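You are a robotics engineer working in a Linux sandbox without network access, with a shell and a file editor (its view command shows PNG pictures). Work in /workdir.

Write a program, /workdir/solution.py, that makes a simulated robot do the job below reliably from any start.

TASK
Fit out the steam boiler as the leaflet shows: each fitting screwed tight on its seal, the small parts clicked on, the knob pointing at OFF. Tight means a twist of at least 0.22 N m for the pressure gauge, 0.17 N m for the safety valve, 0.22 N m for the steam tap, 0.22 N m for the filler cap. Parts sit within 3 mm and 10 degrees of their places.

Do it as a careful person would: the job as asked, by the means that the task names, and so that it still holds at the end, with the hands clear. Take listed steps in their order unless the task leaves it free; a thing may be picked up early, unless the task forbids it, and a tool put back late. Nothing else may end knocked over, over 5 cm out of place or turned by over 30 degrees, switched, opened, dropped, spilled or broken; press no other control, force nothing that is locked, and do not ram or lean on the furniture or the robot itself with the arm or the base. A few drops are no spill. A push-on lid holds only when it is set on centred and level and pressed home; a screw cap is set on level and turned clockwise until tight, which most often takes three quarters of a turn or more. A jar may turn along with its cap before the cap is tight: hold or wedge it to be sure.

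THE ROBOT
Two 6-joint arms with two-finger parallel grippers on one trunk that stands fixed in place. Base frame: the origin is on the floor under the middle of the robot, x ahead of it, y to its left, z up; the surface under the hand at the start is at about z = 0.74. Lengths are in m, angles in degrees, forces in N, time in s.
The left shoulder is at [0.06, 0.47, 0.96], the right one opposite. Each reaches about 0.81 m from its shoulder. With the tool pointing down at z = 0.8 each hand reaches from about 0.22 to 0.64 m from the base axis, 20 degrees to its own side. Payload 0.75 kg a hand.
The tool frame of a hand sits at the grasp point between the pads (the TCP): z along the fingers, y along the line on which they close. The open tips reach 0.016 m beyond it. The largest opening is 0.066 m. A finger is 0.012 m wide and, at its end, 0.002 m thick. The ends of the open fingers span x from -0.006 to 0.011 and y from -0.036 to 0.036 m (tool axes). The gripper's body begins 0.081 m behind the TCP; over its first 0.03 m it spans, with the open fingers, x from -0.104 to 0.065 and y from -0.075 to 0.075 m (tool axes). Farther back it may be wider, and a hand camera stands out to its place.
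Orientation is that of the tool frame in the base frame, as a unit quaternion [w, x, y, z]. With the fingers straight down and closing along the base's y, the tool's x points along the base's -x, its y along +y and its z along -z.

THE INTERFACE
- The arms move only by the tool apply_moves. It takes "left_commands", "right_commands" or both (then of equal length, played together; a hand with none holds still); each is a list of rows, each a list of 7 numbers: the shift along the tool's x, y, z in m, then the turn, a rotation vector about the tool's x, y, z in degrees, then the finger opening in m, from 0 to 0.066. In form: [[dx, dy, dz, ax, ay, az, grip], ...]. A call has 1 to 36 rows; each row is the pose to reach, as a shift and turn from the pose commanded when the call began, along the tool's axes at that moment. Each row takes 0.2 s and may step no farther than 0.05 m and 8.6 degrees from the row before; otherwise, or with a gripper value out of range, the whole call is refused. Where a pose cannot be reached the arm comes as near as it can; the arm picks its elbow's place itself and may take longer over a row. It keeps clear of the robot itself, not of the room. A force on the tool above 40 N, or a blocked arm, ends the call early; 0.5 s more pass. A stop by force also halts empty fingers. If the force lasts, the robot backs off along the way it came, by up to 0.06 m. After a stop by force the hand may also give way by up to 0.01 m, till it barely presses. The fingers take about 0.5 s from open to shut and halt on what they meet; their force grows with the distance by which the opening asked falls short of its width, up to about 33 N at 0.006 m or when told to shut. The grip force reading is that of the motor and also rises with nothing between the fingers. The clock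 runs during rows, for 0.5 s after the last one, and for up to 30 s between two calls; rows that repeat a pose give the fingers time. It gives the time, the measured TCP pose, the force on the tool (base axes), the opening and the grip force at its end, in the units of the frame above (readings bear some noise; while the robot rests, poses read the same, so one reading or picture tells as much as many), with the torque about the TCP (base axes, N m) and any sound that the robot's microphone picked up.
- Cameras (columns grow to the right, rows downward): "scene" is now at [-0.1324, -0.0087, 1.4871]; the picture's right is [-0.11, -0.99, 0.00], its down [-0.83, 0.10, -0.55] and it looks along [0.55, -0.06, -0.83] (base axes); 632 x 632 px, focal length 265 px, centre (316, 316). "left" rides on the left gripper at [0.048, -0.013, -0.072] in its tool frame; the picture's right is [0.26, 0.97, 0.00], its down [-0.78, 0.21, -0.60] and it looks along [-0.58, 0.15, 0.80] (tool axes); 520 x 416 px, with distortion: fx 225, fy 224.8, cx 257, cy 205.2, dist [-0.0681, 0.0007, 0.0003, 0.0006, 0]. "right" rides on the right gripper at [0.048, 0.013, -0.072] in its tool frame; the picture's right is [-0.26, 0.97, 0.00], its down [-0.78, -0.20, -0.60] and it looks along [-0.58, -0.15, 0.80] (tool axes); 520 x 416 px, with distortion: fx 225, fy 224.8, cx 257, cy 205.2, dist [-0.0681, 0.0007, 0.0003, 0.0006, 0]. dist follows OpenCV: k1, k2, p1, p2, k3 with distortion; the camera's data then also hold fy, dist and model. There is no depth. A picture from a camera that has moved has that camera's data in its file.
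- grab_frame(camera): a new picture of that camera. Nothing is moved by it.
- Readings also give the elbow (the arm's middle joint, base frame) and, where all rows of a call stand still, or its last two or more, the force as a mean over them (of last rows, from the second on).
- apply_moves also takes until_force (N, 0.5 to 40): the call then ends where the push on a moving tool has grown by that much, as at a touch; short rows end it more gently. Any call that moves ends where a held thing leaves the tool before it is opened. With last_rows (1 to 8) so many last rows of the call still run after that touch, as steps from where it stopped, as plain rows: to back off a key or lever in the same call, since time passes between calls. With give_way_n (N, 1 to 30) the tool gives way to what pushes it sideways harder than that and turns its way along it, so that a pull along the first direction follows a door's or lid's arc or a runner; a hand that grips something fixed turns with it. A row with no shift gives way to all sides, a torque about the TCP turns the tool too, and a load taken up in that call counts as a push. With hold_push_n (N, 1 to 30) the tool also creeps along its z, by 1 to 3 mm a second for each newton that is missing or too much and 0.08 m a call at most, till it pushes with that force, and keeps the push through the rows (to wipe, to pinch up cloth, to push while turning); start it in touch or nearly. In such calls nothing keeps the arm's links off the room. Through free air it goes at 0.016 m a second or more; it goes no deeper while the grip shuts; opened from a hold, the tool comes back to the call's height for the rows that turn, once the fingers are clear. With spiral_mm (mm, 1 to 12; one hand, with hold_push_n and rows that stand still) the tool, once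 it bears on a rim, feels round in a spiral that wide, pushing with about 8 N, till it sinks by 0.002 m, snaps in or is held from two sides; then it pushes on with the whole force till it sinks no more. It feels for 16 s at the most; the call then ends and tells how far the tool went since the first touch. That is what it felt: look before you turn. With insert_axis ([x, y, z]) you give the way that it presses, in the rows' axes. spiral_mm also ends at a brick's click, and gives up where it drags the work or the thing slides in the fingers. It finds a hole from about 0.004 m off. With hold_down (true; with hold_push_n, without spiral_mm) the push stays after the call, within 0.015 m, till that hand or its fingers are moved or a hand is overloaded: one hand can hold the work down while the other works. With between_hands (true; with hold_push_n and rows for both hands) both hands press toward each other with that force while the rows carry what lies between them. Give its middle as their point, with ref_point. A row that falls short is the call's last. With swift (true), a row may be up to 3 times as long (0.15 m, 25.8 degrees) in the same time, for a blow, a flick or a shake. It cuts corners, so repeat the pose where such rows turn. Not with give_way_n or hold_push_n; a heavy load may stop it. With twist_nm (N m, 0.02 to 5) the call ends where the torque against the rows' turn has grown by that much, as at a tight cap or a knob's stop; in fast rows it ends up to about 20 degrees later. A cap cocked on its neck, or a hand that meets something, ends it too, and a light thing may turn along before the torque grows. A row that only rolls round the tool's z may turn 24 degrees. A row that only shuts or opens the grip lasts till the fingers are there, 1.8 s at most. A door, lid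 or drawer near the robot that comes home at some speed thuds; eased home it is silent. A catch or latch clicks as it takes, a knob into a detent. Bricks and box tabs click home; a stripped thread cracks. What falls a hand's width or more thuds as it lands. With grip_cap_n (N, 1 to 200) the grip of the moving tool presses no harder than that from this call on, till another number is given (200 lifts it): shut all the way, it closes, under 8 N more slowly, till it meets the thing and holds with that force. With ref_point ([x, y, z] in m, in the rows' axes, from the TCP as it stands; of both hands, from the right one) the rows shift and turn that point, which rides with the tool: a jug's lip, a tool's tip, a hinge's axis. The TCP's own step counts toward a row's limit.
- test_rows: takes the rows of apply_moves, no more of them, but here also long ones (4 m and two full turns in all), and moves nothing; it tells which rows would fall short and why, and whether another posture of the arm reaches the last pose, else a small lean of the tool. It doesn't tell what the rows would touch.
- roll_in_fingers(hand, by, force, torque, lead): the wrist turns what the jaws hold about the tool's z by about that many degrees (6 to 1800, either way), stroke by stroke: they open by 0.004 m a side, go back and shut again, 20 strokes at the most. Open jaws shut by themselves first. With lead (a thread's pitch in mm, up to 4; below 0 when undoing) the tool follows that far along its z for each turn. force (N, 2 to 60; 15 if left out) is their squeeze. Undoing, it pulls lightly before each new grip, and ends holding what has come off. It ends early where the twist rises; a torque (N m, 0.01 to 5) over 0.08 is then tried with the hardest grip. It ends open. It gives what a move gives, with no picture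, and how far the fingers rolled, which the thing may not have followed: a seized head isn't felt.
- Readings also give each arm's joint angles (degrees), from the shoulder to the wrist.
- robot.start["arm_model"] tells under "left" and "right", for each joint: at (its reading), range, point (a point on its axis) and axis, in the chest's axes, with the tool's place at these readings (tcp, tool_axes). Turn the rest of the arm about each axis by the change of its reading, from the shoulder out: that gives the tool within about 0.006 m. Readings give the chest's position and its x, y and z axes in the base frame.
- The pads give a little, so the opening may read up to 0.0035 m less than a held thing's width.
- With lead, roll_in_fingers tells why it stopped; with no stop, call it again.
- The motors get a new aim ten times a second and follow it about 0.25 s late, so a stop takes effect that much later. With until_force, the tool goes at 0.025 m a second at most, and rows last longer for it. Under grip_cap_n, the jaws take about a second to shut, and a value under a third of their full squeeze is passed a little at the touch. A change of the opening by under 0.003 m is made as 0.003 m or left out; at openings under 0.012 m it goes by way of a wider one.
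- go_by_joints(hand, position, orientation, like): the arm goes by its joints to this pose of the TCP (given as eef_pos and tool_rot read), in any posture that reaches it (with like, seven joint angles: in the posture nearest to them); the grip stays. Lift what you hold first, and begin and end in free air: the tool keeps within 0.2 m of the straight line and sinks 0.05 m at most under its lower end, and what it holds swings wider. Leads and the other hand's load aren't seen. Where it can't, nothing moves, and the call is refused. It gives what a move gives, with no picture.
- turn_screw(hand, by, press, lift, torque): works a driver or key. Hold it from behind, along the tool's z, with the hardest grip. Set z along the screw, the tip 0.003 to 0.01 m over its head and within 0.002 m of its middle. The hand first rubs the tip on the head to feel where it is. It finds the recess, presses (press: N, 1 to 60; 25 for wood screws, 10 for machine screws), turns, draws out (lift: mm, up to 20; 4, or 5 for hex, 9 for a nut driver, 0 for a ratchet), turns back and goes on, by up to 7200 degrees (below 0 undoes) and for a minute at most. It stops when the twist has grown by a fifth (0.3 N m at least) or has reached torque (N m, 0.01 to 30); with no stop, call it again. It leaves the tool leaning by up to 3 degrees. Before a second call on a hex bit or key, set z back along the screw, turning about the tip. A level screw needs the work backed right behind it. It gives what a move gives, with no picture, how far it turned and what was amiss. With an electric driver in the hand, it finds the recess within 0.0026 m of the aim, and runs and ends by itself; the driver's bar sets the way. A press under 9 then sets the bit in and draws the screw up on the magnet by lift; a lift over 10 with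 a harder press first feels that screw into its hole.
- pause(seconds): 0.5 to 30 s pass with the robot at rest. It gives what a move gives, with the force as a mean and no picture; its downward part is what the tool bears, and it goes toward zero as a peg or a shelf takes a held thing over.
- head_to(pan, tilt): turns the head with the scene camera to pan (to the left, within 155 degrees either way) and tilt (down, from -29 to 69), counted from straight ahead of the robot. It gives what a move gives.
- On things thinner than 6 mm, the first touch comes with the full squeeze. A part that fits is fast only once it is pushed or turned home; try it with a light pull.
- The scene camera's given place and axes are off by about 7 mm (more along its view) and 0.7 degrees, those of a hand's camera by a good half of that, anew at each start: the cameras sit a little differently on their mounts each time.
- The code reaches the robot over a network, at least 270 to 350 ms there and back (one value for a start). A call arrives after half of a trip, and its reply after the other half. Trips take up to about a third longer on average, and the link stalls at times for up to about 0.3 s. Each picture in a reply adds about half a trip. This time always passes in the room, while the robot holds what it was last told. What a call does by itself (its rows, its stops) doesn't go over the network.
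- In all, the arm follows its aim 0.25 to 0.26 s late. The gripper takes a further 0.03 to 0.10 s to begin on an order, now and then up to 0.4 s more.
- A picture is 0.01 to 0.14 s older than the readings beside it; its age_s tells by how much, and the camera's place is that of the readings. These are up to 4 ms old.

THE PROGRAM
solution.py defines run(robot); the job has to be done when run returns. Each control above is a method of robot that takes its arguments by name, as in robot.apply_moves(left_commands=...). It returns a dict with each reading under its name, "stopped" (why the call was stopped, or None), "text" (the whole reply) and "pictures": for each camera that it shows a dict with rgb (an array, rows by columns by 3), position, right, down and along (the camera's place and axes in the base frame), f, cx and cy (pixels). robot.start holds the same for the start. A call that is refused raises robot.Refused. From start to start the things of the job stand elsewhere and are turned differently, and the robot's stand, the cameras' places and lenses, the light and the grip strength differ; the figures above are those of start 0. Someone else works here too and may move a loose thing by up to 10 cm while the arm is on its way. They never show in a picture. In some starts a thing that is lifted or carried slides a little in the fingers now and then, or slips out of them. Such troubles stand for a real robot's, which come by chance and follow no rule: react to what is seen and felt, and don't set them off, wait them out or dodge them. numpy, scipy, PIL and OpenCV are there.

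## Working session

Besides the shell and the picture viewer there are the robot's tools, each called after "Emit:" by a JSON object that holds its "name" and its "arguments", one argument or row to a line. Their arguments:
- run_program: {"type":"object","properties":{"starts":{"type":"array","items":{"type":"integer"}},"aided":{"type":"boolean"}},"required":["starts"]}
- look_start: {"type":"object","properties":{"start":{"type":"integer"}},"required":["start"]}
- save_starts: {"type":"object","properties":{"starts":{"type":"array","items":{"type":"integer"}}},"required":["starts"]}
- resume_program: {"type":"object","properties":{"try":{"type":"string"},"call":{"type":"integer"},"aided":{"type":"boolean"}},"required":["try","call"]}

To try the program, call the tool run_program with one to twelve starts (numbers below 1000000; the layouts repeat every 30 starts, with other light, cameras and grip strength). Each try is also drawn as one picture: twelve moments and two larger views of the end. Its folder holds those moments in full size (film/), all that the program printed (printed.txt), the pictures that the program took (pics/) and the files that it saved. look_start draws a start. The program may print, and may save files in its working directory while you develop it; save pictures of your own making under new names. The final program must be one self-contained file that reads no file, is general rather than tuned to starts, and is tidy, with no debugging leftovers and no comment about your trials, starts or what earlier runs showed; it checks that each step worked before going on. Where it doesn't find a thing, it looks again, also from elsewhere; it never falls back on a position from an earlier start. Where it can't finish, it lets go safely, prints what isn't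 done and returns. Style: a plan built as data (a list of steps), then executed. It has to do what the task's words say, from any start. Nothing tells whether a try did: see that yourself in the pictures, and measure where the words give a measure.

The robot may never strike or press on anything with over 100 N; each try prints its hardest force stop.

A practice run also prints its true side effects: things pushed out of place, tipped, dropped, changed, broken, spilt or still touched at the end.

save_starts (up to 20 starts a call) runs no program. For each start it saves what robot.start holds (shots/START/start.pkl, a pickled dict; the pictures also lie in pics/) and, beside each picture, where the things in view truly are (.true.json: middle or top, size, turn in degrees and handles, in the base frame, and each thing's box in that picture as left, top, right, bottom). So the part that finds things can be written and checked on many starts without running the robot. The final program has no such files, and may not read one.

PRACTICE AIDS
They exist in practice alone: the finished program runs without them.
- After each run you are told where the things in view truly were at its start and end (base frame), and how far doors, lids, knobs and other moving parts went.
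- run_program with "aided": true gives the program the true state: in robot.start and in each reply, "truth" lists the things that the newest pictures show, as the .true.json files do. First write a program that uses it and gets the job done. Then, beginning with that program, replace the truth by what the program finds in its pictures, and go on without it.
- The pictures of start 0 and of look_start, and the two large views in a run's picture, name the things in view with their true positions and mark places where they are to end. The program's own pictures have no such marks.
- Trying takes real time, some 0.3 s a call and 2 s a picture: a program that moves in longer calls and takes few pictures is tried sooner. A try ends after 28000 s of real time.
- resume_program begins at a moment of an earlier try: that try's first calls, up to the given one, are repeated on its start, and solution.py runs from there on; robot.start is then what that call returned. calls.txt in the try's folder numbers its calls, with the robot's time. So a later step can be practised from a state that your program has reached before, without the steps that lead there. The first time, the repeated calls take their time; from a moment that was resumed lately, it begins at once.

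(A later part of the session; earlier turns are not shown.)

```bash
cd /workdir && cat src/j_hands.py
```

```text
# ---------------------------------------------------------------------------- taking and setting down


def unspun(T, like):
    """T turned about its own axis to be as near as it can to another pose."""
    return T @ rot('z', heading(T[:3, :3].T @ like[:3, 0]))


def on_boiler(site, height):
    """The pose, in the boiler's frame, of an upright thing on a site with its lower end that high (mm)."""
    return shift(*np.array([*SITES[site], height]) * MM)


class Handler(Planner):
    """Takes things, carries them and sets them down, looking before and after."""

    def set_grip(self, arm, width, force=200):
        arm.grip = width
        arm.command([arm.aim], wait=1, grip_cap_n=force)

    def shut(self, arm, thing, hold, force):
        self.set_grip(arm, 0, force)
        if abs(arm.width + 0.0015 - hold.width) > 0.0045:
            raise Trouble(f'the fingers missed the {thing.name}')

    def slide(self, arm, T, pace=0.3):
        arm.insist(arm.slide(T, pace=pace))

    def rise(self, arm, height=HOVER, pace=0.3):
        self.slide(arm, arm.tool_at(lifted(arm, arm.q, height)), pace)

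    def hover(self, arm, T, opening):
        """Brings an empty hand to just above a tool pose."""
        arm.grip = arm.spread = opening
        self.go(arm, arm.joints_for(above(T, HOVER)))

    def merit(self, thing, T, view, outlines, shape=None):
        """How well a fit is borne out by edges and colours."""
        backdrop, T = Backdrop(view, self.bodies(view, [thing])), inverse(self.camera(view)) @ T
        return agreement(outlines) + 0.3 * backdrop.overlap(shape or thing.shape, T[None])[0]

    def refit(self, thing, T, views, doubt):
        """Fits a thing that is close to T, whichever way its spout or its mark points."""
        T, outlines = self.refine(thing, T, views, doubt, reaches=(8, 6, 4, 3, 2, 2))
        if thing.period == 360:
            return self.refine(thing, self.best_spin(thing, T, views, thing.shape), views, doubt, reaches=(4, 2))
        return T, outlines

    def confirm(self, thing, views):
        """Refits a resting thing to close views of it."""
        doubt = self.rest_doubt(thing, thing.T, 0.003, 4) * [1, 1, 1, 1.5, 1.5, 1, 1]
        T, outlines = self.refit(thing, thing.T, views, doubt)
        merit = self.merit(thing, T, views[-1], outlines)
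        if merit < 0.5:
            wider = self.try_at(thing, thing.T, [Backdrop(view, self.bodies(view, [thing])) for view in views])
            merit, T = wider if wider[0] > merit + 0.05 else (merit, T)
        if merit < FAINT:
            raise Trouble(f'the {thing.name} is not where it was')
        thing.T = T

    def cradle(self, thing, grasp, target):
        """Closes lightly on a ring. Where that pins it to its peg, the hand tries a little farther round."""
        arm, hold, opening = grasp.arm, grasp.hold, grasp.hold.opening(0.006)
        others = thing.T @ rot('z', np.array([22, -22, 11, -11, 0])) @ inverse(thing.T) @ target
        others = list(others[np.isfinite(awkwardness(arm, others, opening, self.bulks([thing])))])
        for width in hold.width + 0.2 * MM * np.arange(6):
            self.set_grip(arm, width + 0.004)
            self.set_grip(arm, width)
            if arm.width < width + 0.004 and (arm.squeeze < hold.loose or not on_peg(thing, thing.T)):
                return
            self.set_grip(arm, opening)
            target = others.pop(0) if others else target
            self.slide(arm, above(target, 0.006), 0.2)
            arm.home_in(target, grasp.point, 0.6 * MM)
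        raise Trouble(f'the {thing.name} does not come free between the fingers')

    def take(self, thing, grasp):
        arm, hold, planned, views = grasp.arm, grasp.hold, thing.T, []
        self.hover(arm, planned @ grasp.tool, hold.opening(0.007))
        for height in (0.016, 0.008):
            views.append(self.look(arm))
            self.confirm(thing, views)
            target = (unspun(thing.T, planned) if hold.any_spin else thing.T) @ grasp.tool
            if norm(gap(target, planned @ grasp.tool)[3:]) > 35:
                raise Trouble(f'the {thing.name} lies otherwise than it seemed')
            self.slide(arm, above(target, height), 0.1)
        arm.home_in(target, grasp.point, (0.6 if hold.loose else 0.8) * MM)
        if hold.loose:
            self.cradle(thing, grasp, target)
        else:
            self.shut(arm, thing, hold, thing.squeeze)
        in_hand = inverse(arm.tool) @ thing.T
        off_centre = (apply(in_hand, hold.middle) - apply(inverse(grasp.tool), hold.middle))[1]
        arm.held, arm.grasp, arm.in_hand = thing, grasp, shift(y=-off_centre) @ in_hand
        if hold.loose:
            arm.ease_up(7 * MM, grasp.point)
        self.rise(arm, pace=0.12)
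        view = self.look(arm)
        try:
            self.check_hand(arm, view)
        except Trouble:
            self.confirm(thing, [view])
            arm.held = None
            raise Trouble(f'the {thing.name} has stayed where it was') from None

    def check_hand(self, arm, view):
        """Measures how the held thing sits between the fingers."""
        thing, back, guess, pivot = arm.held, inverse(arm.mount), arm.in_hand, arm.grasp.hold.middle
        doubt = np.array([2 * MM, 0.5 * MM, 2 * MM, 1.5, 5, 1.5, 4])
        shapes, fits = [thing.shape], []
        if arm.cradling:
            most = np.ptp(thing.shape.corners[:, 0]) - arm.width
            shapes = [thing.shape.squashed(guess[1, :3], max(0, most - less * MM)) for less in (0, 1.2, 2.4, 3.6)]
        for shape in shapes:
            target = (view, shape, lambda x: back @ vary(guess, pivot, x), self.bodies(view, [thing]))
            x, _, outlines = fit([target], np.diag(doubt) ** 2, reaches=(9, 7, 5, 3, 2, 2))
            T = vary(guess, pivot, x)
            fits.append((self.merit(thing, arm.tool @ T, view, outlines, shape), T))
        merit, T = max(fits, key=lambda found: found[0])
        if merit < (0.5 if arm.cradling else 0.15):
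            raise Trouble(f'the {thing.name} is not seen in the hand')
        arm.in_hand = view.in_hand = T

    def let_go(self, arm):
        thing = arm.held
        thing.T, arm.held = arm.tool @ arm.in_hand, None
        self.set_grip(arm, arm.grasp.hold.opening(0.004), thing.squeeze)
        self.rise(arm)

    def landing(self, arm, place):
        """The tool pose that sets the held thing at a place, as nearly so as leaves the hand room and reach."""
        thing, planned, bulks = arm.held, place @ arm.grasp.tool, self.bulks()
        slip, pivot = gap(place @ inverse(arm.in_hand), planned), apply(planned, arm.grasp.point)
        for share in (1, 0.6, 0.3, 0):
            T = nudge(planned, slip * share * [0, 0, 0, 1, 1, 1], pivot)
            T = pose(apply(place, thing.middle) - apply(T @ arm.in_hand, thing.middle)) @ T
            tips = apply(T, hand_balls(arm.width)[:6, :3] * np.array([[[1, 1, 1]], [[1, -1, 1]]]))[..., 2].min()
            T = above(T, TABLE - min(thing.lowest(T @ arm.in_hand) + 0.5 * MM, tips))
            if clearance(T, hand_balls(arm.width + 0.008), bulks)[0] > MM and slack(arm.joints_for(T)) > -3:
                break
        return T

    def set_down(self, arm, place, looking=True):
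        """Sets the held thing on the table."""
        thing = arm.held
        self.go(arm, arm.joints_for(above(self.landing(arm, place), HOVER)))
        if looking:
            self.check_hand(arm, self.look(arm))
        target = self.landing(arm, place)
        try:
            self.slide(arm, above(target, 0.01), 0.15)
            arm.sink(target, apply(arm.in_hand, thing.middle))
        except Trouble:
            if arm.held.lowest(arm.tool @ arm.in_hand) > TABLE + 0.025:
                raise
            arm.relax()
        self.let_go(arm)
        thing.T = pose((thing.centre - apply(place, thing.middle)) * [1, 1, 0]) @ place
        if looking:
            self.confirm(thing, [self.look(arm)])

    def bring(self, thing, goals):
        """Gets a thing into a hand that suits one of the goals, which are poses with the costs of the grasps there;
        returns that arm and that pose."""
        self.dislodge(thing)
        for _ in range(5):
            cost, grasp, place, final = self.plan_transfer(thing, goals, self.bulks([thing]))
            if np.isinf(cost):
                raise Trouble(f'no hand can bring the {thing.name} to its place')
            self.take(thing, grasp)
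            if final:
                return grasp.arm, place
            self.set_down(grasp.arm, place)
        raise Trouble(f'the {thing.name} does not come to lie well')

    def move_aside(self, thing):
        self.dislodge(thing)
        self.set_down(*self.bring(thing, self.stops(thing, self.bulks(), True, thing.tilts[:1])))

    def takeable(self, thing):
        return thing.T is not None and not thing.fitted \
            and self.taking_costs(thing, thing.T, self.bulks([thing])).min() < TAKEABLE

    def shove(self, thing, shove):
        arm, planned, end = shove.pusher.arm, thing.centre, shove.pusher.end
        arm.grip = 0
        self.go(arm, arm.joints_for(above(shove.tool, HOVER)))
        view = self.look(arm)
        if arm.held is not None:
            self.check_hand(arm, view)
            end = pusher(arm, arm.held, arm.in_hand).end
        with suppress(Trouble):  # the pusher may hide the thing
            self.confirm(thing, [view])
        start = pose((thing.centre - planned) * [1, 1, 0]) @ shove.tool @ pose(shove.pusher.end - end)
        self.slide(arm, above(start, 0.015), 0.1)
        arm.sink(start, end)
        self.slide(arm, pose(shove.way * SHOVE) @ start, 0.05)
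        self.slide(arm, pose(shove.way * (SHOVE - 0.01) + UP * HOVER) @ start, 0.15)
        self.find(thing, [thing.centre + shove.way * (SHOVE - 0.01)], [self.look(arm)])

    def dislodge(self, thing):
        """Shoves a thing that no hand can take till one can: with the fingertips, or else with a long part as a rake.
        Parts that are in the way of that are moved aside."""
        shoves = 0
        while not self.takeable(thing):
            bulks, shoves = self.bulks([thing]), shoves + 1
            escapes = self.escapes(thing, bulks)
            shove = min((self.plan_shove(pusher(arm, arm.held, arm.in_hand), thing, escapes, bulks)
                         for arm in self.arms.values()), key=lambda shove: shove.cost)
            if shove.pusher and shoves < 16:
                self.shove(thing, shove)
            elif self.taking_costs(thing, thing.T, bulks).min() < np.inf:
                break
            elif shoves >= 16 or not self.get_help(thing, escapes):
                raise Trouble(f'no hand can get at the {thing.name}')
        if shoves:
            self.clear_hands()

    def get_help(self, thing, escapes):
        """Takes a rake with which the thing can be shoved, or else moves its nearest neighbour aside."""
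        self.clear_hands()
        for rake in (self.things[name] for name in RAKES):
            if self.takeable(rake):
                goals = [(rake.T, self.rake_costs(rake, thing, escapes, self.bulks([thing, rake])))]
                if self.plan_transfer(rake, goals, self.bulks([rake]))[0] < np.inf:
                    return self.bring(rake, goals)
        for other in sorted(self.placed([thing]), key=lambda other: norm(other.centre - thing.centre)):
            if norm(other.centre - thing.centre) < 0.2 and other.holds and not on_peg(other, other.T) and self.takeable(other):
                self.move_aside(other)
                return True
        return False

    def clear_hands(self):
        """Gets the hands empty and up in free air; returns the places where what they held may be."""
        places = []
        for arm in self.arms.values():
            thing, low = arm.held, arm.tool[2, 3] < 0.98
            if low or thing is not None:
                arm.relax()
            if thing is not None:
                places.append(apply(arm.tool @ arm.in_hand, thing.middle))
                arm.held = thing if arm.width > 0.002 else None
            if arm.held is None and arm.grip < arm.spread:
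                self.set_grip(arm, arm.spread)
            if low and not arm.slide(arm.tool_at(lifted(arm, arm.q, HOVER)), pace=0.12):
                arm.relax()
                arm.held = None
                self.set_grip(arm, arm.spread)
                self.rise(arm, pace=0.12)
            if arm.held is not None:
                cost, place = min(((costs[arm.grasp.index], T) for T, costs in self.stops(thing, self.bulks(), True)),
                                  key=lambda stop: stop[0])
                self.set_down(arm, place if np.isfinite(cost) else thing.T, looking=False)
                places.append(thing.centre)
            if arm.tool[2, 3] < 0.96:
                self.travel(arm, lifted(arm, arm.q, 0.08), None)
        return places

    def boiler_seen(self, view, site):
        """The boiler's pose as this one view shows it, which holds for small moves of that arm."""
        guess, back, centre = self.boiler, inverse(self.camera(view)), np.r_[SITES[site], 0] * MM
        doubt, others = np.diag([1.5 * MM] * 3 + [0.5] * 3 + [0.01]) ** 2, self.boiler_target(view)[3]

        def place(x):
            return back @ vary(guess, centre, x)

        x = fit([(view, BOILER_MARKS, place, others + [(BOILER_CASE, back @ guess)])], doubt, reaches=(7, 5, 3, 2))[0]
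        return vary(guess, centre, fit([(view, BOILER, place, others)], doubt, x, (2, 2))[0])

    def sight(self, arm, site, rest):
        """Looks at the held thing and the boiler; returns the tool pose that puts the thing at a pose on a site."""
        view = self.look(arm)
        self.check_hand(arm, view)
        target = self.boiler_seen(view, site) @ rest @ inverse(arm.in_hand)
        if clearance(target, hand_balls(arm.width), self.bulks())[0] < -3 * MM or slack(arm.joints_for(target)) < -6:
            raise Trouble(f'the {arm.held.name} sits badly in the hand')
        return target

    def line_up(self, arm, site, rest, entry):
        """Brings the held thing over a site, its lower end just above the entry; returns the tool pose at which
        it would rest there in a pose given in the boiler's frame."""
        clear = entry - arm.held.lowest(rest)
        self.go(arm, arm.joints_for(above(self.boiler @ rest @ inverse(arm.in_hand), clear + 0.03)))
        for tries in range(4):
            for height, across in ((14, 3), (4, 1.5), (3, 0.45)):
                target = self.sight(arm, site, rest)
                arm.home_in(above(target, clear + height * MM), arm.in_hand[:3, 3], across * MM)
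            if norm(arm.error(target, arm.in_hand[:3, 3])[:2]) < (0.7 + 0.3 * tries) * MM:
                return target
            self.rise(arm, 0.022)
        raise Trouble(f'the {arm.held.name} does not come into line')

    def inspect(self, arm, thing, site):
        """Looks for a thing at each height at which it may be on its site; returns its pose from that site."""
        view = self.look(arm)
        seen = self.boiler_seen(view, site) @ inverse(self.boiler)
        doubt, best = np.array([0.8 * MM, 0.8 * MM, 2.5 * MM, 4, 4, 0.1, 8]), (0.0, None)
        for start in sorted(thing.haunts, key=lambda T: abs(T[2, 3] - thing.T[2, 3])):
            if best[0] < SURE or thing.name in PEG_SEATS:
                T, outlines = self.refit(thing, seen @ unspun(start, thing.T), [view], doubt)
                best = max(best, (self.merit(thing, T, view, outlines), T), key=lambda found: found[0])
        merit, T = best
        if merit < FAINT:
            raise Trouble(f'the {thing.name} is not seen on its site')
        thing.T = inverse(seen) @ T
        return inverse(self.boiler @ on_boiler(site, 0)) @ thing.T
```

```bash
cd /workdir && cat src/k_mates.py src/l_plan.py src/m_run.py
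```

```text
# ---------------------------------------------------------------------------- fitting things on the boiler

THREAD_TURN = 1080
MOST_TWIST = 0.3
TRIES = 7


class Fitter(Handler):
    """The ways in which a part goes on: each takes up the work wherever it stands."""

    def is_on(self, thing, step):
        T = inverse(self.boiler @ on_boiler(step.site, 0)) @ thing.T
        highest = max((step.entry + step.rest) / 2, step.rest + 4) * MM
        return not thing.jammed and norm(T[:2, 3]) < 3 * MM and T[2, 3] < highest \
            and angle_between(T[:3, 2], UP) < (30 if thing.name in PEG_SEATS else 22)

    def check_seated(self, thing, step, T, within):
        if abs(T[2, 3] - step.seat * MM) > within or not self.is_on(thing, step):
            raise Trouble(f'the {thing.name} is not down on its seat')

    def fetch(self, thing, step):
        """Gets a part into a hand; returns that arm and the pose, in the boiler's frame, that it is to rest in."""
        thing.jammed, thing.turned = False, 0
        goal = self.boiler @ on_boiler(step.site, step.rest)
        arm, rest = self.bring(thing, self.by_spin(thing, goal, step.spins, self.bulks([thing])))
        thing.tried.append(arm.grasp.index)
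        return arm, inverse(self.boiler) @ rest

    def lay_ready(self, thing, step):
        """Moves a part into the open if no hand could take it once the parts before it are on the boiler."""
        before = {self.things[other.part]: self.boiler @ on_boiler(other.site, other.seat)
                  for other in FITTING[:[other.part for other in FITTING].index(step.part)]}
        bulks = self.bulks([thing, *before]) + [bulk.moved(T) for other, T in before.items() for bulk in other.bulks]
        if self.taking_costs(thing, thing.T, bulks).min() > TAKEABLE - 0.4:
            self.move_aside(thing)

    def insert(self, thing, step):
        """Brings a part and slides it on till it rests, feeling round where it does not go on at once; returns
        the arm and the tool pose at which the part would be home."""
        (arm, rest), depth = self.fetch(thing, step), (step.entry - step.rest) * MM
        for _ in range(3):
            target, end = self.line_up(arm, step.site, rest, step.entry * MM), arm.in_hand[:3, 3]
            left = arm.sink(target, end, patience=2)
            if left > depth / 2:
                target = arm.rub(target, end)
                left = arm.sink(target, end, patience=2)
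            if left < depth / 2:
                return arm, pose(UP * (step.seat - step.rest) * MM - arm.error(target, end)[:3] * [1, 1, 0]) @ target
            arm.relax()
            self.rise(arm, 0.025)
        raise Trouble(f'the {thing.name} does not go on')

    def press(self, thing, step, width, across=0 * UP, aside=0 * UP, **forces):
        """Presses a part home with the fingertips that far apart (mm); returns the arm and the height left."""
        hold, seat = Hold(thing.height / MM, width, 0, leans=(0, 60)), self.boiler @ on_boiler(step.site, step.seat)
        bulks = [bulk for bulk in self.bulks([thing]) if norm(bulk.T[:2, 3] - seat[:2, 3]) > 0.002]
        grasp = self.best_grasp(hold, seat, bulks, across)
        arm, clear = grasp.arm, (step.rest - step.seat + 4) * MM
        self.hover(arm, above(seat @ grasp.tool, clear - 0.015), hold.width)
        for height, within in ((0.01, 3 * MM), (0, 0.8 * MM)):
            target = self.boiler_seen(self.look(arm), step.site) @ inverse(self.boiler) @ pose(aside) @ seat @ grasp.tool
            arm.home_in(above(target, clear + height), grasp.point, within)
        left = arm.push(target, grasp.point, **forces)
        self.rise(arm)
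        self.set_grip(arm, WIDE)
        thing.T = unspun(above(seat, max(left, 0)), thing.T)
        return arm, left

    def slip_over(self, thing, step):
        """Slips a ring over the tip of its stud, and lets go only when it is seen to be in line."""
        arm, rest = self.fetch(thing, step)
        target = self.line_up(arm, step.site, rest, step.entry * MM)
        for _ in range(4):
            arm.sink(above(target, -MM), arm.in_hand[:3, 3], patience=2)
            target = self.sight(arm, step.site, rest)
            error = arm.error(target, arm.in_hand[:3, 3])
            if norm(error[:2]) < 1.1 * MM and norm(error[3:5]) < 15:
                self.let_go(arm)
                return self.inspect(arm, thing, step.site)
            arm.home_in(above(target, -error[2]), arm.in_hand[:3, 3], 0.3 * MM)
        raise Trouble(f'the {thing.name} does not come into line')

    def lay_seal(self, thing, step):
        """Lays a seal on its stud and presses it down, on its high and its low side if it is tilted or binds."""
        radius, hinge = thing.shape.corners[:, 0].max() / MM, 0 * UP
        if not self.is_on(thing, step):
            self.slip_over(thing, step)
        for _ in range(5):
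            if not self.is_on(thing, step):
                raise Trouble(f'the {thing.name} is not on its stud')
            slope = thing.T[:3, 2] * [1, 1, 0]
            hinge = unit(np.cross(UP, slope)) if norm(slope) > 0.17 else hinge
            arm, left = self.press(thing, step, 2 * radius - 8.2, hinge, slope * thing.height, hardest=21, enough=12)
            T, hinge = self.inspect(arm, thing, step.site), arm.tool[:3, 1]
            if left < 2 * MM:
                return self.check_seated(thing, step, T, 3.5 * MM)
        thing.jammed = True
        raise Trouble(f'the {thing.name} does not go down')

    def drop_in(self, thing, step):
        arm, _ = self.insert(thing, step)
        self.let_go(arm)
        self.check_seated(thing, step, self.inspect(arm, thing, step.site), 3 * MM)

    def click_on(self, thing, step):
        """Pushes a part on while it is held, and if that brings no click, harder from above."""
        arm = self.arms['left']
        clicks, seat = arm.clicks, self.boiler @ on_boiler(step.site, step.seat)
        try:
            if not thing.clicked and not self.is_on(thing, step):
                arm, target = self.insert(thing, step)
                if arm.clicks == clicks:
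                    arm.push(target, arm.in_hand[:3, 3], hardest=18)
                self.let_go(arm)
            for _ in range(3):
                if thing.clicked or arm.clicks > clicks:
                    thing.T = unspun(seat, thing.T)
                    return
                arm, left = self.press(thing, step, 0, hardest=33)
                if left < -3 * MM:
                    raise Trouble(f'the {thing.name} is not on its site')
        finally:
            thing.clicked |= arm.clicks > clicks
        thing.jammed = not thing.clicked
        raise Trouble(f'the {thing.name} does not click')

    def best_stroke(self, thing):
        """The grasp from which the longest easy turn can be made, and that turn."""
        hold = thing.holds[0]
        costs = np.where(hold.fits, self.grasp_costs([hold], thing.T, self.bulks([thing])), np.inf)
        worst, options = costs, []
        for steps in range(1, 21):
            worst = np.maximum(worst, np.roll(costs, steps, -1))
            options.append((worst.min() + 8 / steps, steps, worst.argmin()))
        cost, steps, index = min(options)
        if np.isinf(cost):
            raise Trouble(f'there is no room to turn the {thing.name}')
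        return self.grasp_at([hold], np.unravel_index(index, costs.shape)), 15 * steps

    def surround(self, grasp, T, site):
        """Brings open fingers down round a part at pose T; returns how its arm's camera would correct T."""
        arm = grasp.arm
        self.hover(arm, T @ grasp.tool, grasp.hold.opening(0.005))
        for height, across in ((0.012, 3 * MM), (0, 1.2 * MM)):
            seen = self.boiler_seen(self.look(arm), site) @ inverse(self.boiler)
            arm.home_in(above(seen @ T @ grasp.tool, height), grasp.point, across)
        return seen

    def swing(self, grasp, T, start, end, lead=0.0, **options):
        """Turns the hand clockwise round the axis of pose T; returns the angle that it got to."""
        arm, angles = grasp.arm, np.linspace(start, end, int(abs(end - start) / 2) + 2)
        path = arm.joints_for(T @ shift(z=-lead * (angles - start) / 360) @ rot('z', -angles) @ grasp.tool)
        return end if arm.follow(path[1:], **options) else angles[np.abs(path - arm.q).sum(1).argmin()]

    def tighten(self, thing, step):
        """Turns a part stroke by stroke, till two strokes end with the twist asked for, over what idle ones read.
        The grip is such that it slips before the thread can come to harm."""
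        def place():
            height = step.seat + (step.rest - step.seat) * max(0, 1 - thing.turned / THREAD_TURN)
            return unspun(self.boiler @ on_boiler(step.site, height), start)

        start, hold, lead = thing.T, thing.holds[0], (step.rest - step.seat) * MM * 360 / THREAD_TURN
        thing.T = place()
        grasp, stroke = self.best_stroke(thing)
        arm, seen, firm = grasp.arm, self.surround(grasp, place(), step.site), 0
        angle = self.swing(grasp, seen @ place(), 0, stroke, pace=0.6) if thing.turned > THREAD_TURN / 2 else 0
        idle = [arm.twist(thing.T)] * (angle == stroke)
        for extra in range(-THREAD_TURN // stroke - 3, 8):
            begin = max(0, stroke - 60) if firm or extra > 0 else 0
            if arm.in_step and angle != begin:
                self.swing(grasp, seen @ place(), angle, begin, pace=0.9)
            T = place() @ rot('z', -begin)
            if not arm.in_step or norm(arm.error(seen @ T @ grasp.tool, grasp.point)[:3]) > 4 * MM:
                self.rise(arm)
                seen = self.surround(grasp, T, step.site)
            self.shut(arm, thing, hold, (1 + 0.1 * max(extra, 0)) / hold.width)
            angle = self.swing(grasp, seen @ place(), begin, stroke, lead, pace=0.6, twist_nm=MOST_TWIST)
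            thing.turned, thing.T = thing.turned + angle - begin, thing.T @ rot('z', begin - angle)
            if arm.in_step and thing.turned < 0.85 * THREAD_TURN:
                idle.append(arm.twist(thing.T))
            elif thing.turned > 0.9 * THREAD_TURN or extra > 0:
                firm += 'torque' in arm.stop or arm.in_step and arm.twist(thing.T) - np.median(idle or [0.3]) > step.twist
            if not arm.in_step:
                arm.relax()
            self.set_grip(arm, hold.opening(0.004))
            if firm == 2:
                thing.T = place()
                self.rise(arm)
                return self.set_grip(arm, WIDE)
        thing.turned, thing.jammed = 0, thing.misses > 1
        raise Trouble(f'the {thing.name} does not come tight')

    def screw_on(self, thing, step):
        if not self.is_on(thing, step):
            self.let_go(self.insert(thing, step)[0])
        self.tighten(thing, step)

    def click_and_point(self, thing, step):
        """Clicks a knob on, and turns it till its mark points along the boiler's x."""
        self.click_on(thing, step)
        for _ in range(6):
            grasp, stroke = self.best_stroke(thing)
            arm, T = grasp.arm, thing.T @ rot('z', -stroke / 2)
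            self.hover(arm, T @ grasp.tool, WIDE)
            off = heading(self.inspect(arm, thing, step.site)[:3, 0])
            if abs(off) < 4:
                return
            T = unspun(self.boiler @ on_boiler(step.site, step.seat), T)
            seen = self.surround(grasp, T, step.site)
            self.shut(arm, thing, grasp.hold, thing.squeeze)
            angle = self.swing(grasp, seen @ T, 0, np.clip(off, -stroke / 2, stroke / 2), pace=0.2, twist_nm=MOST_TWIST)
            thing.T = thing.T @ rot('z', -angle)
            arm.relax()
            self.set_grip(arm, grasp.hold.opening(0.004))
            self.rise(arm)
        raise Trouble(f'the {thing.name} does not point at OFF')

    def carry_out(self, step):
        """Does a step; after a trouble it clears the hands, finds the part again and goes on from there."""
        thing = self.things[step.part]
        heights = np.linspace(step.seat, step.entry, int((step.entry - step.seat) / 5) + 2)
        thing.haunts = [self.boiler @ on_boiler(step.site, height) for height in heights]
        if thing.name in PEG_SEATS:
            inner = norm(thing.shape.corners[:, :2], axis=1).min()
            for tilt in rot('y', np.array([20, 55])):  # hanging from the tip
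                hang = shift(inner * (1 - tilt[0, 0]) - 0.75 * MM, 0, -0.85 * inner * tilt[0, 2]) @ tilt
                thing.haunts += list(self.boiler @ on_boiler(step.site, step.entry) @ rot('z', AZIMUTHS[::3]) @ hang)
        for thing.misses in range(TRIES):
            try:
                if thing.misses or thing.T is None:
                    places = [self.boiler[:3, 3] if thing.T is None else thing.centre] + self.clear_hands()
                    if not thing.clicked and thing.turned < 180:
                        self.find(thing, places)
                step.action(self, thing, step)
                thing.fitted = step.action is not Fitter.lay_ready
                return True
            except Trouble as trouble:
                print(f'{step.part}, try {thing.misses + 1}: {trouble}')
                if isinstance(trouble, Hopeless):
                    break
        return False

    def withdraw(self):
        """Sets down what is held and takes both hands clear."""
        for _ in range(3):
            try:
                self.clear_hands()
                for side, arm in self.arms.items():
                    self.travel(arm, self.rest_posture(side), None)
                return
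            except Trouble as trouble:
                print(f'withdrawing: {trouble}')


# ---------------------------------------------------------------------------- the job

# Heights are in mm over the boiler's top, for a part's lower end: where it enters its site, where it comes to
# rest by its own weight, and where it sits when it is home. The twist, in N m, makes a fitting tight; the spins
# are the steps of AZIMUTHS by which a part may be turned on its site.
Step = namedtuple('Step', 'action part site entry rest seat twist spins', defaults=[0, range(len(AZIMUTHS))])
FITTING = [
    Step(Fitter.lay_seal, 'black seal', 'WATER', 30.8, 30.0, 4.6),
    Step(Fitter.lay_seal, 'green seal', 'STEAM', 22.8, 22.0, 4.6),
    Step(Fitter.lay_seal, 'red seal', 'SAFETY', 22.8, 21.5, 4.6),
    Step(Fitter.lay_seal, 'blue seal', 'GAUGE', 22.8, 21.5, 4.6),
    Step(Fitter.drop_in, 'strainer', 'WATER', 30.8, 8.8, 8.8),
    Step(Fitter.screw_on, 'filler cap', 'WATER', 30.8, 14.6, 8.6, twist=0.22),
    Step(Fitter.screw_on, 'safety valve', 'SAFETY', 22.8, 13.1, 8.6, twist=0.17),
    Step(Fitter.screw_on, 'steam tap', 'STEAM', 22.8, 13.1, 8.6, twist=0.22),
    Step(Fitter.screw_on, 'pressure gauge', 'GAUGE', 22.8, 13.1, 8.6, twist=0.22),
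    Step(Fitter.click_on, 'red handwheel', 'STEAM', 66.1, 56.5, 55.0),
    Step(Fitter.click_on, 'green lens', 'green post', 8.6, 2.5, 0.0),
    Step(Fitter.click_on, 'red lens', 'red post', 8.6, 2.5, 0.0),
    Step(Fitter.click_on, 'blue stopper', 'OUTLET', 20.0, 5.0, 2.9),
    Step(Fitter.click_and_point, 'heat knob', 'knob pin', 11.8, 2.5, 0.0, spins=[0]),
]
PLAN = [step._replace(action=Fitter.lay_ready) for step in FITTING[6:] + FITTING[4:6]] + FITTING


def run(robot):
    fitter = Fitter(robot)
    try:
        fitter.survey()
        for step in PLAN:
            if not fitter.carry_out(step) and step in FITTING:
                break
    except Trouble as trouble:
        print(f'surveying: {trouble}')
    if fitter.leaflet is not None:
        fitter.withdraw()
    missing = [step.part for step in FITTING if not fitter.things[step.part].fitted]
    print('Not fitted: ' + ', '.join(missing) if missing else 'The boiler is fitted out.')
```

```bash
cd /workdir && cat dev/rec.py dev/hlp.py dev/e30.py dev/e27.py dev/sub.py dev/br.py mk.sh
```

```text
import pickle, time, traceback
np.set_printoptions(precision=2, suppress=True, linewidth=200)
LOG=[]
class Rec:
    def __init__(s,r): s._r=r;s.start=r.start;s.Refused=r.Refused;s.last=r.start;s.truth={};LOG.append(('start',{},s._strip(r.start)))
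    def _strip(s,o):
        d={k:v for k,v in o.items() if k!='pictures'}
        t=o.get('truth') or []
        if isinstance(t,dict): t=t.get('things',[])
        for a in t: s.truth[a['name']]=a
        if 'time' in o: s.time=o['time']
        d['pictures']={c:{k:v for k,v in p.items() if k!='rgb'} for c,p in o.get('pictures',{}).items()};return d
    def __getattr__(s,n):
        def f(**k):
            o=getattr(s._r,n)(**k);LOG.append((n,k,s._strip(o)));s.last=o
            if o.get('stopped') and 'left the tool' not in o['stopped'] and 'torque grew' not in o['stopped'] or 'out of reach' in o['text']: print('!!',ncalls(),(o.get('stopped') or str(extra(o)))[:90])
            return o
        return f
def extra(o): return [l for l in o['text'].split('\n') if not l.startswith(('left_','right_','chest','head pan','time','left joints allow','right joints allow'))]
def note(tag,**k): LOG.append(('note:'+tag,k,{}))
import builtins
say=builtins.print
TRACE=open('trace.txt','w')
def print(*a,**k): say(*a,**k,file=TRACE,flush=True)
def run(robot):
    try: main(Rec(robot))
    except Exception: say(traceback.format_exc()[-1000:]);print(traceback.format_exc())
    finally: pickle.dump(LOG,open('log.pkl','wb'))
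TN=lambda n:n.replace('blue stopper','blue outlet stopper').replace(' lens',' lamp lens')
def ncalls(): return sum(1 for n,_,_ in LOG if not n.startswith('note') and n!='start')+Rec.base
Rec.base=0
def save(W,tag):
    d=dict(errors=W.errors,doubt=W.doubt,boiler_guess=W.boiler_guess,leaflet=W.leaflet,call=ncalls(),truth=W.robot.truth,
        things={n:(t.T,t.fitted) for n,t in W.things.items()},arms={s:(a.aim,a.in_step,a.lean,a.grip,a.held and (a.held.name,a.grasp.index),a.in_hand) for s,a in W.arms.items()},
        first={s:(dict(rgb=v.rgb,f=v.focal[0],fy=v.focal[1],cx=v.middle[0],cy=v.middle[1],dist=v.distortion),None) for s,v in W.first_views.items()})
    pickle.dump(d,open('ck_%s.pkl'%tag,'wb'));print('ck',tag,d['call'])
def load(W,path):
    d=pickle.load(open('/workdir/runs/%s/ck_%s.pkl'%tuple(path.split(':')),'rb'));W.adopt(d['errors'],d['doubt']);W.boiler_guess,W.leaflet=d['boiler_guess'],d['leaflet'];Rec.base=d['call']
    if hasattr(W.robot,'truth'): W.robot.truth={**d['truth'],**W.robot.truth}
    for n,(T,f) in d['things'].items(): W.things[n].T,W.things[n].fitted=T,f
    for s,a in W.arms.items(): a.aim,a.in_step,a.lean,a.grip,h,a.in_hand=d['arms'][s];a.held=h and W.things[h[0]];a.grasp=h and W.grasp_at(a.held.holds,h[1])
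    for s,(p,m) in d['first'].items(): v=W.first_views[s]=View(p);v.side,v.width,v.held,v.window=s,WIDE,None,None
import sys
VERBOSE=False;CUR=[''];MERIT=[0]
E6=np.array([1e3,1e3,1e3,1,1,1])
def hook(cls,name):
    def deco(f):
        old=getattr(cls,name);setattr(cls,name,lambda *a,**k:f(old,*a,**k))
    return deco
def tr(W,n): t=W.robot.truth.get(TN(n),{});return '%s y%s t%s'%(t.get('centre'),t.get('yaw'),t.get('tilt'))
def sounds(arm): return [l[:50] for l in extra(arm.reply) if l.strip() and 'stops so far' not in l][:2] or ''
def caller(n=3): return sys._getframe(n).f_code.co_name
@hook(Handler,'merit')
def _(old,W,th,T,v,outs,shape=None):
    m=old(W,th,T,v,outs,shape);MERIT.append(round(float(m),2));note('fit',kind=caller(),name=th.name,T=T,agree=agreement(outs),merit=m,errors=W.errors,boiler=W.boiler,side=v.side);return m
@hook(Handler,'check_hand')
def _(old,W,arm,v):
    MERIT.clear();n=arm.held.name
    try: old(W,arm,v)
    except Trouble: print('   unseen c%d w%.1f'%(ncalls(),arm.width*1e3),MERIT,tr(W,n));raise
@hook(Handler,'take')
def _(old,W,th,g):
    print(' take %s c%d %s hold %d lean %.0f'%(th.name,ncalls(),g.arm.side,th.holds.index(g.hold),angle_between((th.T@g.tool)[:3,2],-UP)),tr(W,th.name));old(W,th,g)
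    print('  held c%d w%.1f g%.0f'%(ncalls(),g.arm.width*1e3,g.arm.reply[g.arm.side+'_grasp_force']),MERIT,(gap(g.arm.in_hand@pose(g.hold.middle),inverse(g.tool)@pose(g.hold.middle))*E6).round(1))
@hook(Handler,'set_down')
def _(old,W,arm,place,**k):
    th=arm.held;old(W,arm,place,**k);print('  set c%d'%ncalls(),(th.centre*1e3).round(),'t%.0f'%angle_between(th.T[:3,2],UP),tr(W,th.name))
@hook(Handler,'sight')
def _(old,W,arm,site,rest):
    T=old(W,arm,site,rest);e=-arm.error(T,arm.in_hand[:3,3])*E6;note('sight',e=e,name=arm.held.name,in_hand=arm.in_hand)
    if e[2]<rest[2,3]*0+[s.entry-s.rest for s in FITTING if s.part==arm.held.name][0]+8: print('   sight c%d'%ncalls(),e.round(1)[:5],MERIT,tr(W,arm.held.name))
    return T
@hook(Arm,'sink')
def _(old,arm,T,p,**k):
    c=ncalls();left=old(arm,T,p,**k);who=caller()
    if who in('insert','slip_over','shove'): print('  sink c%d n%d'%(ncalls(),ncalls()-c),(-arm.error(T,p)*E6).round(1)[:5],'w%.1f F%.0f'%(arm.width*1e3,norm(arm.force)),tr(arm,CUR[0]),sounds(arm))
    return left
@hook(Arm,'rub')
def _(old,arm,T,p):
    c=ncalls();R=old(arm,T,p);print('  rub n%d'%(ncalls()-c),(gap(R,T)[:2]*1e3).round(1));return R
@hook(Arm,'push')
def _(old,s,T,p,*a,**k):
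    c=s.clicks;n=ncalls();left=old(s,T,p,*a,**k);print('  push c%d n%d left %.1f click %d'%(ncalls(),ncalls()-n,left*1e3,s.clicks-c),s.side[0],'lean %.0f'%angle_between(s.tool[:3,2],-UP),(s.error(T,p)[:2]*1e3).round(1),tr(s,CUR[0]));return left
@hook(Handler,'inspect')
def _(old,W,arm,th,site):
    T=old(W,arm,th,site);print('  seat c%d'%ncalls(),(T[:3,3]*1e3).round(1),'tilt %.1f head %.0f'%(angle_between(T[:3,2],UP),heading(T[:3,0])),tr(W,th.name));return T
@hook(Fitter,'best_stroke')
def _(old,W,th):
    g,stroke=old(W,th);print('  strokes c%d'%ncalls(),g.arm.side,stroke,'lean %.0f'%angle_between(g.tool[:3,2],-UP));return g,stroke
@hook(Fitter,'swing')
def _(old,W,g,T,a,b,*r,**k):
    e=old(W,g,T,a,b,*r,**k);arm=g.arm
    if 'twist_nm' in k: print('  turn %.0f'%(e-a),'g%.0f M %.2f'%(arm.reply[arm.side+'_grasp_force'],arm.twist(T)),tr(W,CUR[0])[15:],arm.stop[-28:] if 'tool pass' not in arm.stop else 'FORCE')
    return e
@hook(Handler,'shove')
def _(old,W,th,sh):
    print('  shove',th.name,'c%d t%.0f'%(ncalls(),W.robot.time),(apply(th.T,th.shape.centre)*1e3).round(),'tilt %.0f'%angle_between(th.T[:3,2],UP),tr(W,th.name),'%.1f %s %s way %.0f h%.0f'%(sh.cost,sh.pusher.arm.side,'rake' if sh.pusher.width else 'tips',heading(sh.way),(apply(sh.tool,sh.pusher.end)[2]-TABLE)*1e3));old(W,th,sh)
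def fresh(robot,ck=None):
    W=Fitter(robot)
    if ck: load(W,ck)
    else: W.survey();save(W,'survey');print('missing',[n for n,t in W.things.items() if t.T is None])
    return W
def held(W): return W.arms['left' if W.arms['left'].held else 'right']
def simple(W,names=None,stop=False,limit=3800,plan=None):
    out=[];broken=set()
    for step in plan or PLAN:
        ready=step.action is Fitter.lay_ready;tag=('ready ' if ready else '')+step.part
        if (names is None or step.part in names) and not W.things[step.part].fitted and W.robot.time<limit and step.site not in broken:
            c=ncalls();print('==',tag,'t%.0f c%d'%(W.robot.time,c));CUR[0]=step.part
            try:
                ok=W.carry_out(step)
                if ok and ncalls()>c: save(W,tag.replace(' ','_'))
                if not ok: print('FAILED',tag);W.withdraw()
            except Exception: print(traceback.format_exc());ok=False;out.append('EXC')
            if not ok: broken.add(step.site)
            if not ok or W.things[step.part].misses or ready and ncalls()>c: out.append('%s %s'%(tag,'FAILED' if not ok else '+%d'%W.things[step.part].misses))
            if stop and not ok: break
    W.withdraw();s='END t%.0f cpu %.0f c%d %s'%(W.robot.time,time.process_time(),ncalls(),'; '.join(out));say(s);print(s)
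NAMES=[s.part for s in FITTING]
GR=[]
@hook(Handler,'set_grip')
def _(old,W,arm,w,*a):
    old(W,arm,w,*a);GR.append((w,arm.width,arm.squeeze))
@hook(Handler,'cradle')
def _(old,W,th,g,T):
    GR.clear()
    try: old(W,th,g,T)
    finally: print('  cradle',' '.join('%.1f>%.1f/%.1f'%(a*1e3,b*1e3,c) for a,b,c in GR[1::3]))
def main(robot):
    global TRIES;TRIES=4
    simple(fresh(robot),plan=FITTING[:4],limit=1000)
def main(robot):
    global VERBOSE,TRIES;VERBOSE=False;TRIES=4
    simple(fresh(robot))
def sub(f,a,b,n=1):
    f='/workdir/src/'+[x for x in __import__('os').listdir('/workdir/src') if x.startswith(f+'_')][0] if len(f)==1 else f
    s=open(f).read();assert a in s,(f,a);assert n==0 or s.count(a)==n,(f,a,s.count(a));open(f,'w').write(s.replace(a,b))
"""br.py RUN [starts] -> brief traces"""
import sys,glob,re
for f in sorted(glob.glob('/workdir/runs/%s_*/trace.txt'%sys.argv[1])):
    s=f.split('start')[1].split('/')[0]
    if sys.argv[2:] and s not in sys.argv[2:]: continue
    out='#'+s
    for l in open(f):
        l=l.rstrip();w=l.split()
        z=re.search(r', 0\.(\d+)\] y\S+ t(\d+)',l);z='%s/%s'%(z[1].ljust(3,'0'),z[2]) if z else ''
        if not w or w[0] in('ck','sight','sink','missing','turn','strokes','END','FAILED'): continue
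        if w[0]=='==': out+='\n '+' '.join(w[1:-2])+':'
        elif w[0]=='take': m=re.search(r'c(\d+) (\w)\w+ hold (\d) lean (\d+)',l);out+=' c%s %s%s@%s'%m.groups()
        elif w[0]=='cradle': out+=' ('+' '.join(x.split('>')[1].split('/')[0]+'/%.0f'%float(x.split('/')[1]) for x in w[1:])+')'
        elif w[0]=='held': out+=' H'
        elif w[0]=='unseen': out+=' U'+z
        elif w[0]=='set': out+=' set'+z
        elif w[0]=='seat': out+=' S'+z
        elif w[0]=='push': out+=' P'+w[4]+'*'*int(w[6])
        elif w[0]=='rub': out+=' rub'
        elif w[0]=='shove': out+=' shove'+z
        elif ', try ' in l: out+=' <%s>'%re.sub(r'the \w+ (seal|lens|cap|valve|tap|gauge|knob|stopper|handwheel) ?','',l.split(': ',1)[1])[:38]
        else: out+=' |'+l[:50]
    print(re.sub(r'\n ready [\w ]+:(?=\n)','',out))
#!/bin/bash
# usage: mk.sh experiment.py  -> builds solution.py from src + recorder + experiment
cd /workdir && cat src/[a-y]_*.py dev/rec.py dev/hlp.py dev/$1 > solution.py && python3 -c "import ast;ast.parse(open('solution.py').read())"
```

```bash
cd /workdir && cat dev/e35.py; ls runs | tail -14; cat runs/078_start60/trace.txt | head -60; df -h /workdir | tail -1
```

```text
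def main(robot):
    W=fresh(robot);k=int(abs(robot.start['left_eef_pos'][0])*1e4);arm=W.arms['left'];res=[]
    # roll, scoop, depth, staged lift
    V={'A':(45,5,3,0),'B':(45,7,4,0),'C':(35,7,3,0),'D':(45,3.5,3.5,4),'E':(35,4,3,4)}
    for name,span in (('black seal',100),('green seal',100),('red seal',30),('blue seal',30)):
        th=W.things[name];R=th.shape.corners[:,0].max()/MM;r=norm(th.shape.corners[:,:2],axis=1).min()/MM;t0=robot.time
        while robot.time<t0+span:
            k+=1;v='ABCDE'[k%5];roll,s,depth,lift=V[v];mid=(R+np.sqrt(r*r-12))/2
            hold=Hold(2-depth,7,depth,aside=mid,leans=(0,0));hold.widest=WIDE
            hold.tools=shift(z=2*MM)@rot('z',AZIMUTHS)@shift(y=mid*MM)@rot('x',-roll)@(rot('y',180-LEANS)@shift(*-hold.points.T))[:,None]@shift(y=-s*MM)
            th.holds=[hold];bulks=[b for b in W.bulks([th]) if norm(b.T[:2,3]-th.T[:2,3])>.004]
            c=np.where(hold.fits,W.grasp_costs([hold],th.T,bulks,.009),np.inf);c[1]=np.inf
            if np.isinf(c.min()): t0-=30;print(name,v,'no grasp');continue
            g=W.grasp_at(th.holds,np.unravel_index(c.argmin(),c.shape));planned=th.T;views=[]
            def st(): t=robot.truth[name];return '%.1f/%.0f z%.0f:%.0f t%d'%(arm.width*1e3,arm.squeeze,(arm.tool[2,3]-start[2,3])*1e3,(t['centre'][2]-.764)*1e3,t['tilt'])+('L' if 'left the' in arm.stop else '')
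            try:
                W.hover(arm,planned@g.tool,(7+2*s+14)*MM)
                for height in (0.016,0.008):
                    views.append(W.look(arm));W.confirm(th,views);target=unspun(th.T,planned)@g.tool;W.slide(arm,above(target,height),0.1)
                t=robot.truth[name]
                if t['tilt']>3 or abs(t['centre'][2]-.764)>.0015: print('askew',tr(W,name));break
                arm.home_in(target,g.point,.6*MM);start=arm.tool;e=inverse(target)[:3,:3]@-arm.error(target,g.point)[:3]*1e3;W.look(arm);log=['c%d'%ncalls(),'cost %.1f'%c.min(),str(e.round(1)),'dz%.1f'%(th.T[2,3]*1e3-762)]
                if lift:
                    W.set_grip(arm,(7+2*s-2)*MM);log.append(st());arm.ease_up((lift-1)*MM,g.point);log.append(st())
                W.set_grip(arm,0,12);log.append(st());W.look(arm);start2=arm.tool
                arm.held,arm.grasp,arm.in_hand=th,g,inverse(arm.tool)@th.T
                arm.ease_up(6*MM,g.point);log.append(st())
                W.rise(arm,pace=.12);log.append(st());W.look(arm);t=robot.truth[name];z=(t['centre'][2]-.764)*1e3
                print(name[:3],v,'OK ' if z>20 else 'NO ','  '.join(log),'b',robot.truth['seal board']['centre'][2])
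                res.append(v+'-+'[int(z>=20)])
                if z>=20:
                    T=arm.tool;W.slide(arm,above(T,.06),.8);W.slide(arm,T,.8);W.slide(arm,above(start2,.012),.15);print('     carried',st());arm.home_in(above(start2,.002),g.point,.5*MM)
                arm.held=None;W.set_grip(arm,(7+2*s+14)*MM)
                if z>=20: W.rise(arm)
            except Trouble as t: print('TROUBLE',t,tr(W,name));arm.held=None;W.clear_hands();break
        W.clear_hands();res.append('|')
    say(' '.join(res))
077_start37
077_start60
077_start62
077_start64
077_start65
077_start69
077_start70
077_start76
078_start37
078_start60
078_start62
078_start64
078_start69
078_start71
ck survey 50
missing []
TROUBLE the left arm was stopped: stopped in row 5 (left hand): the held thing left the tool; the commanded pose is now the measured one [0.498, 0.289, 0.764] y-108.0 t29
TROUBLE the left arm was stopped: stopped in row 2 (left hand): the held thing left the tool; the commanded pose is now the measured one [0.53, 0.336, 0.763] y-114.0 t54
red C OK  c110  cost 0.3  [0.6 0.  0.1]  dz-1.1  7.4/13 z1:2 t15  7.0/14 z8:10 t16  7.0/13 z48:48 t16 b 0.754
     carried 7.0/13 z13:14 t16
blu D NO  c139  cost 0.7  [ 0.3 -0.4  0. ]  dz-0.3  12.2/0 z0:0 t0  12.2/0 z7:0 t0  0.7/0 z7:0 t0  0.7/0 z14:0 t0  0.7/0 z53:0 t0 b 0.754
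blu E NO  c159  cost 0.4  [-0.2  0.2  0.3]  dz-0.3  13.3/3 z0:0 t0  12.6/0 z4:0 t0  0.0/25 z5:0 t0  0.0/25 z14:0 t0  0.0/25 z53:0 t0 b 0.754
/dev/vda        252G  3.5G   78G   5% /
```

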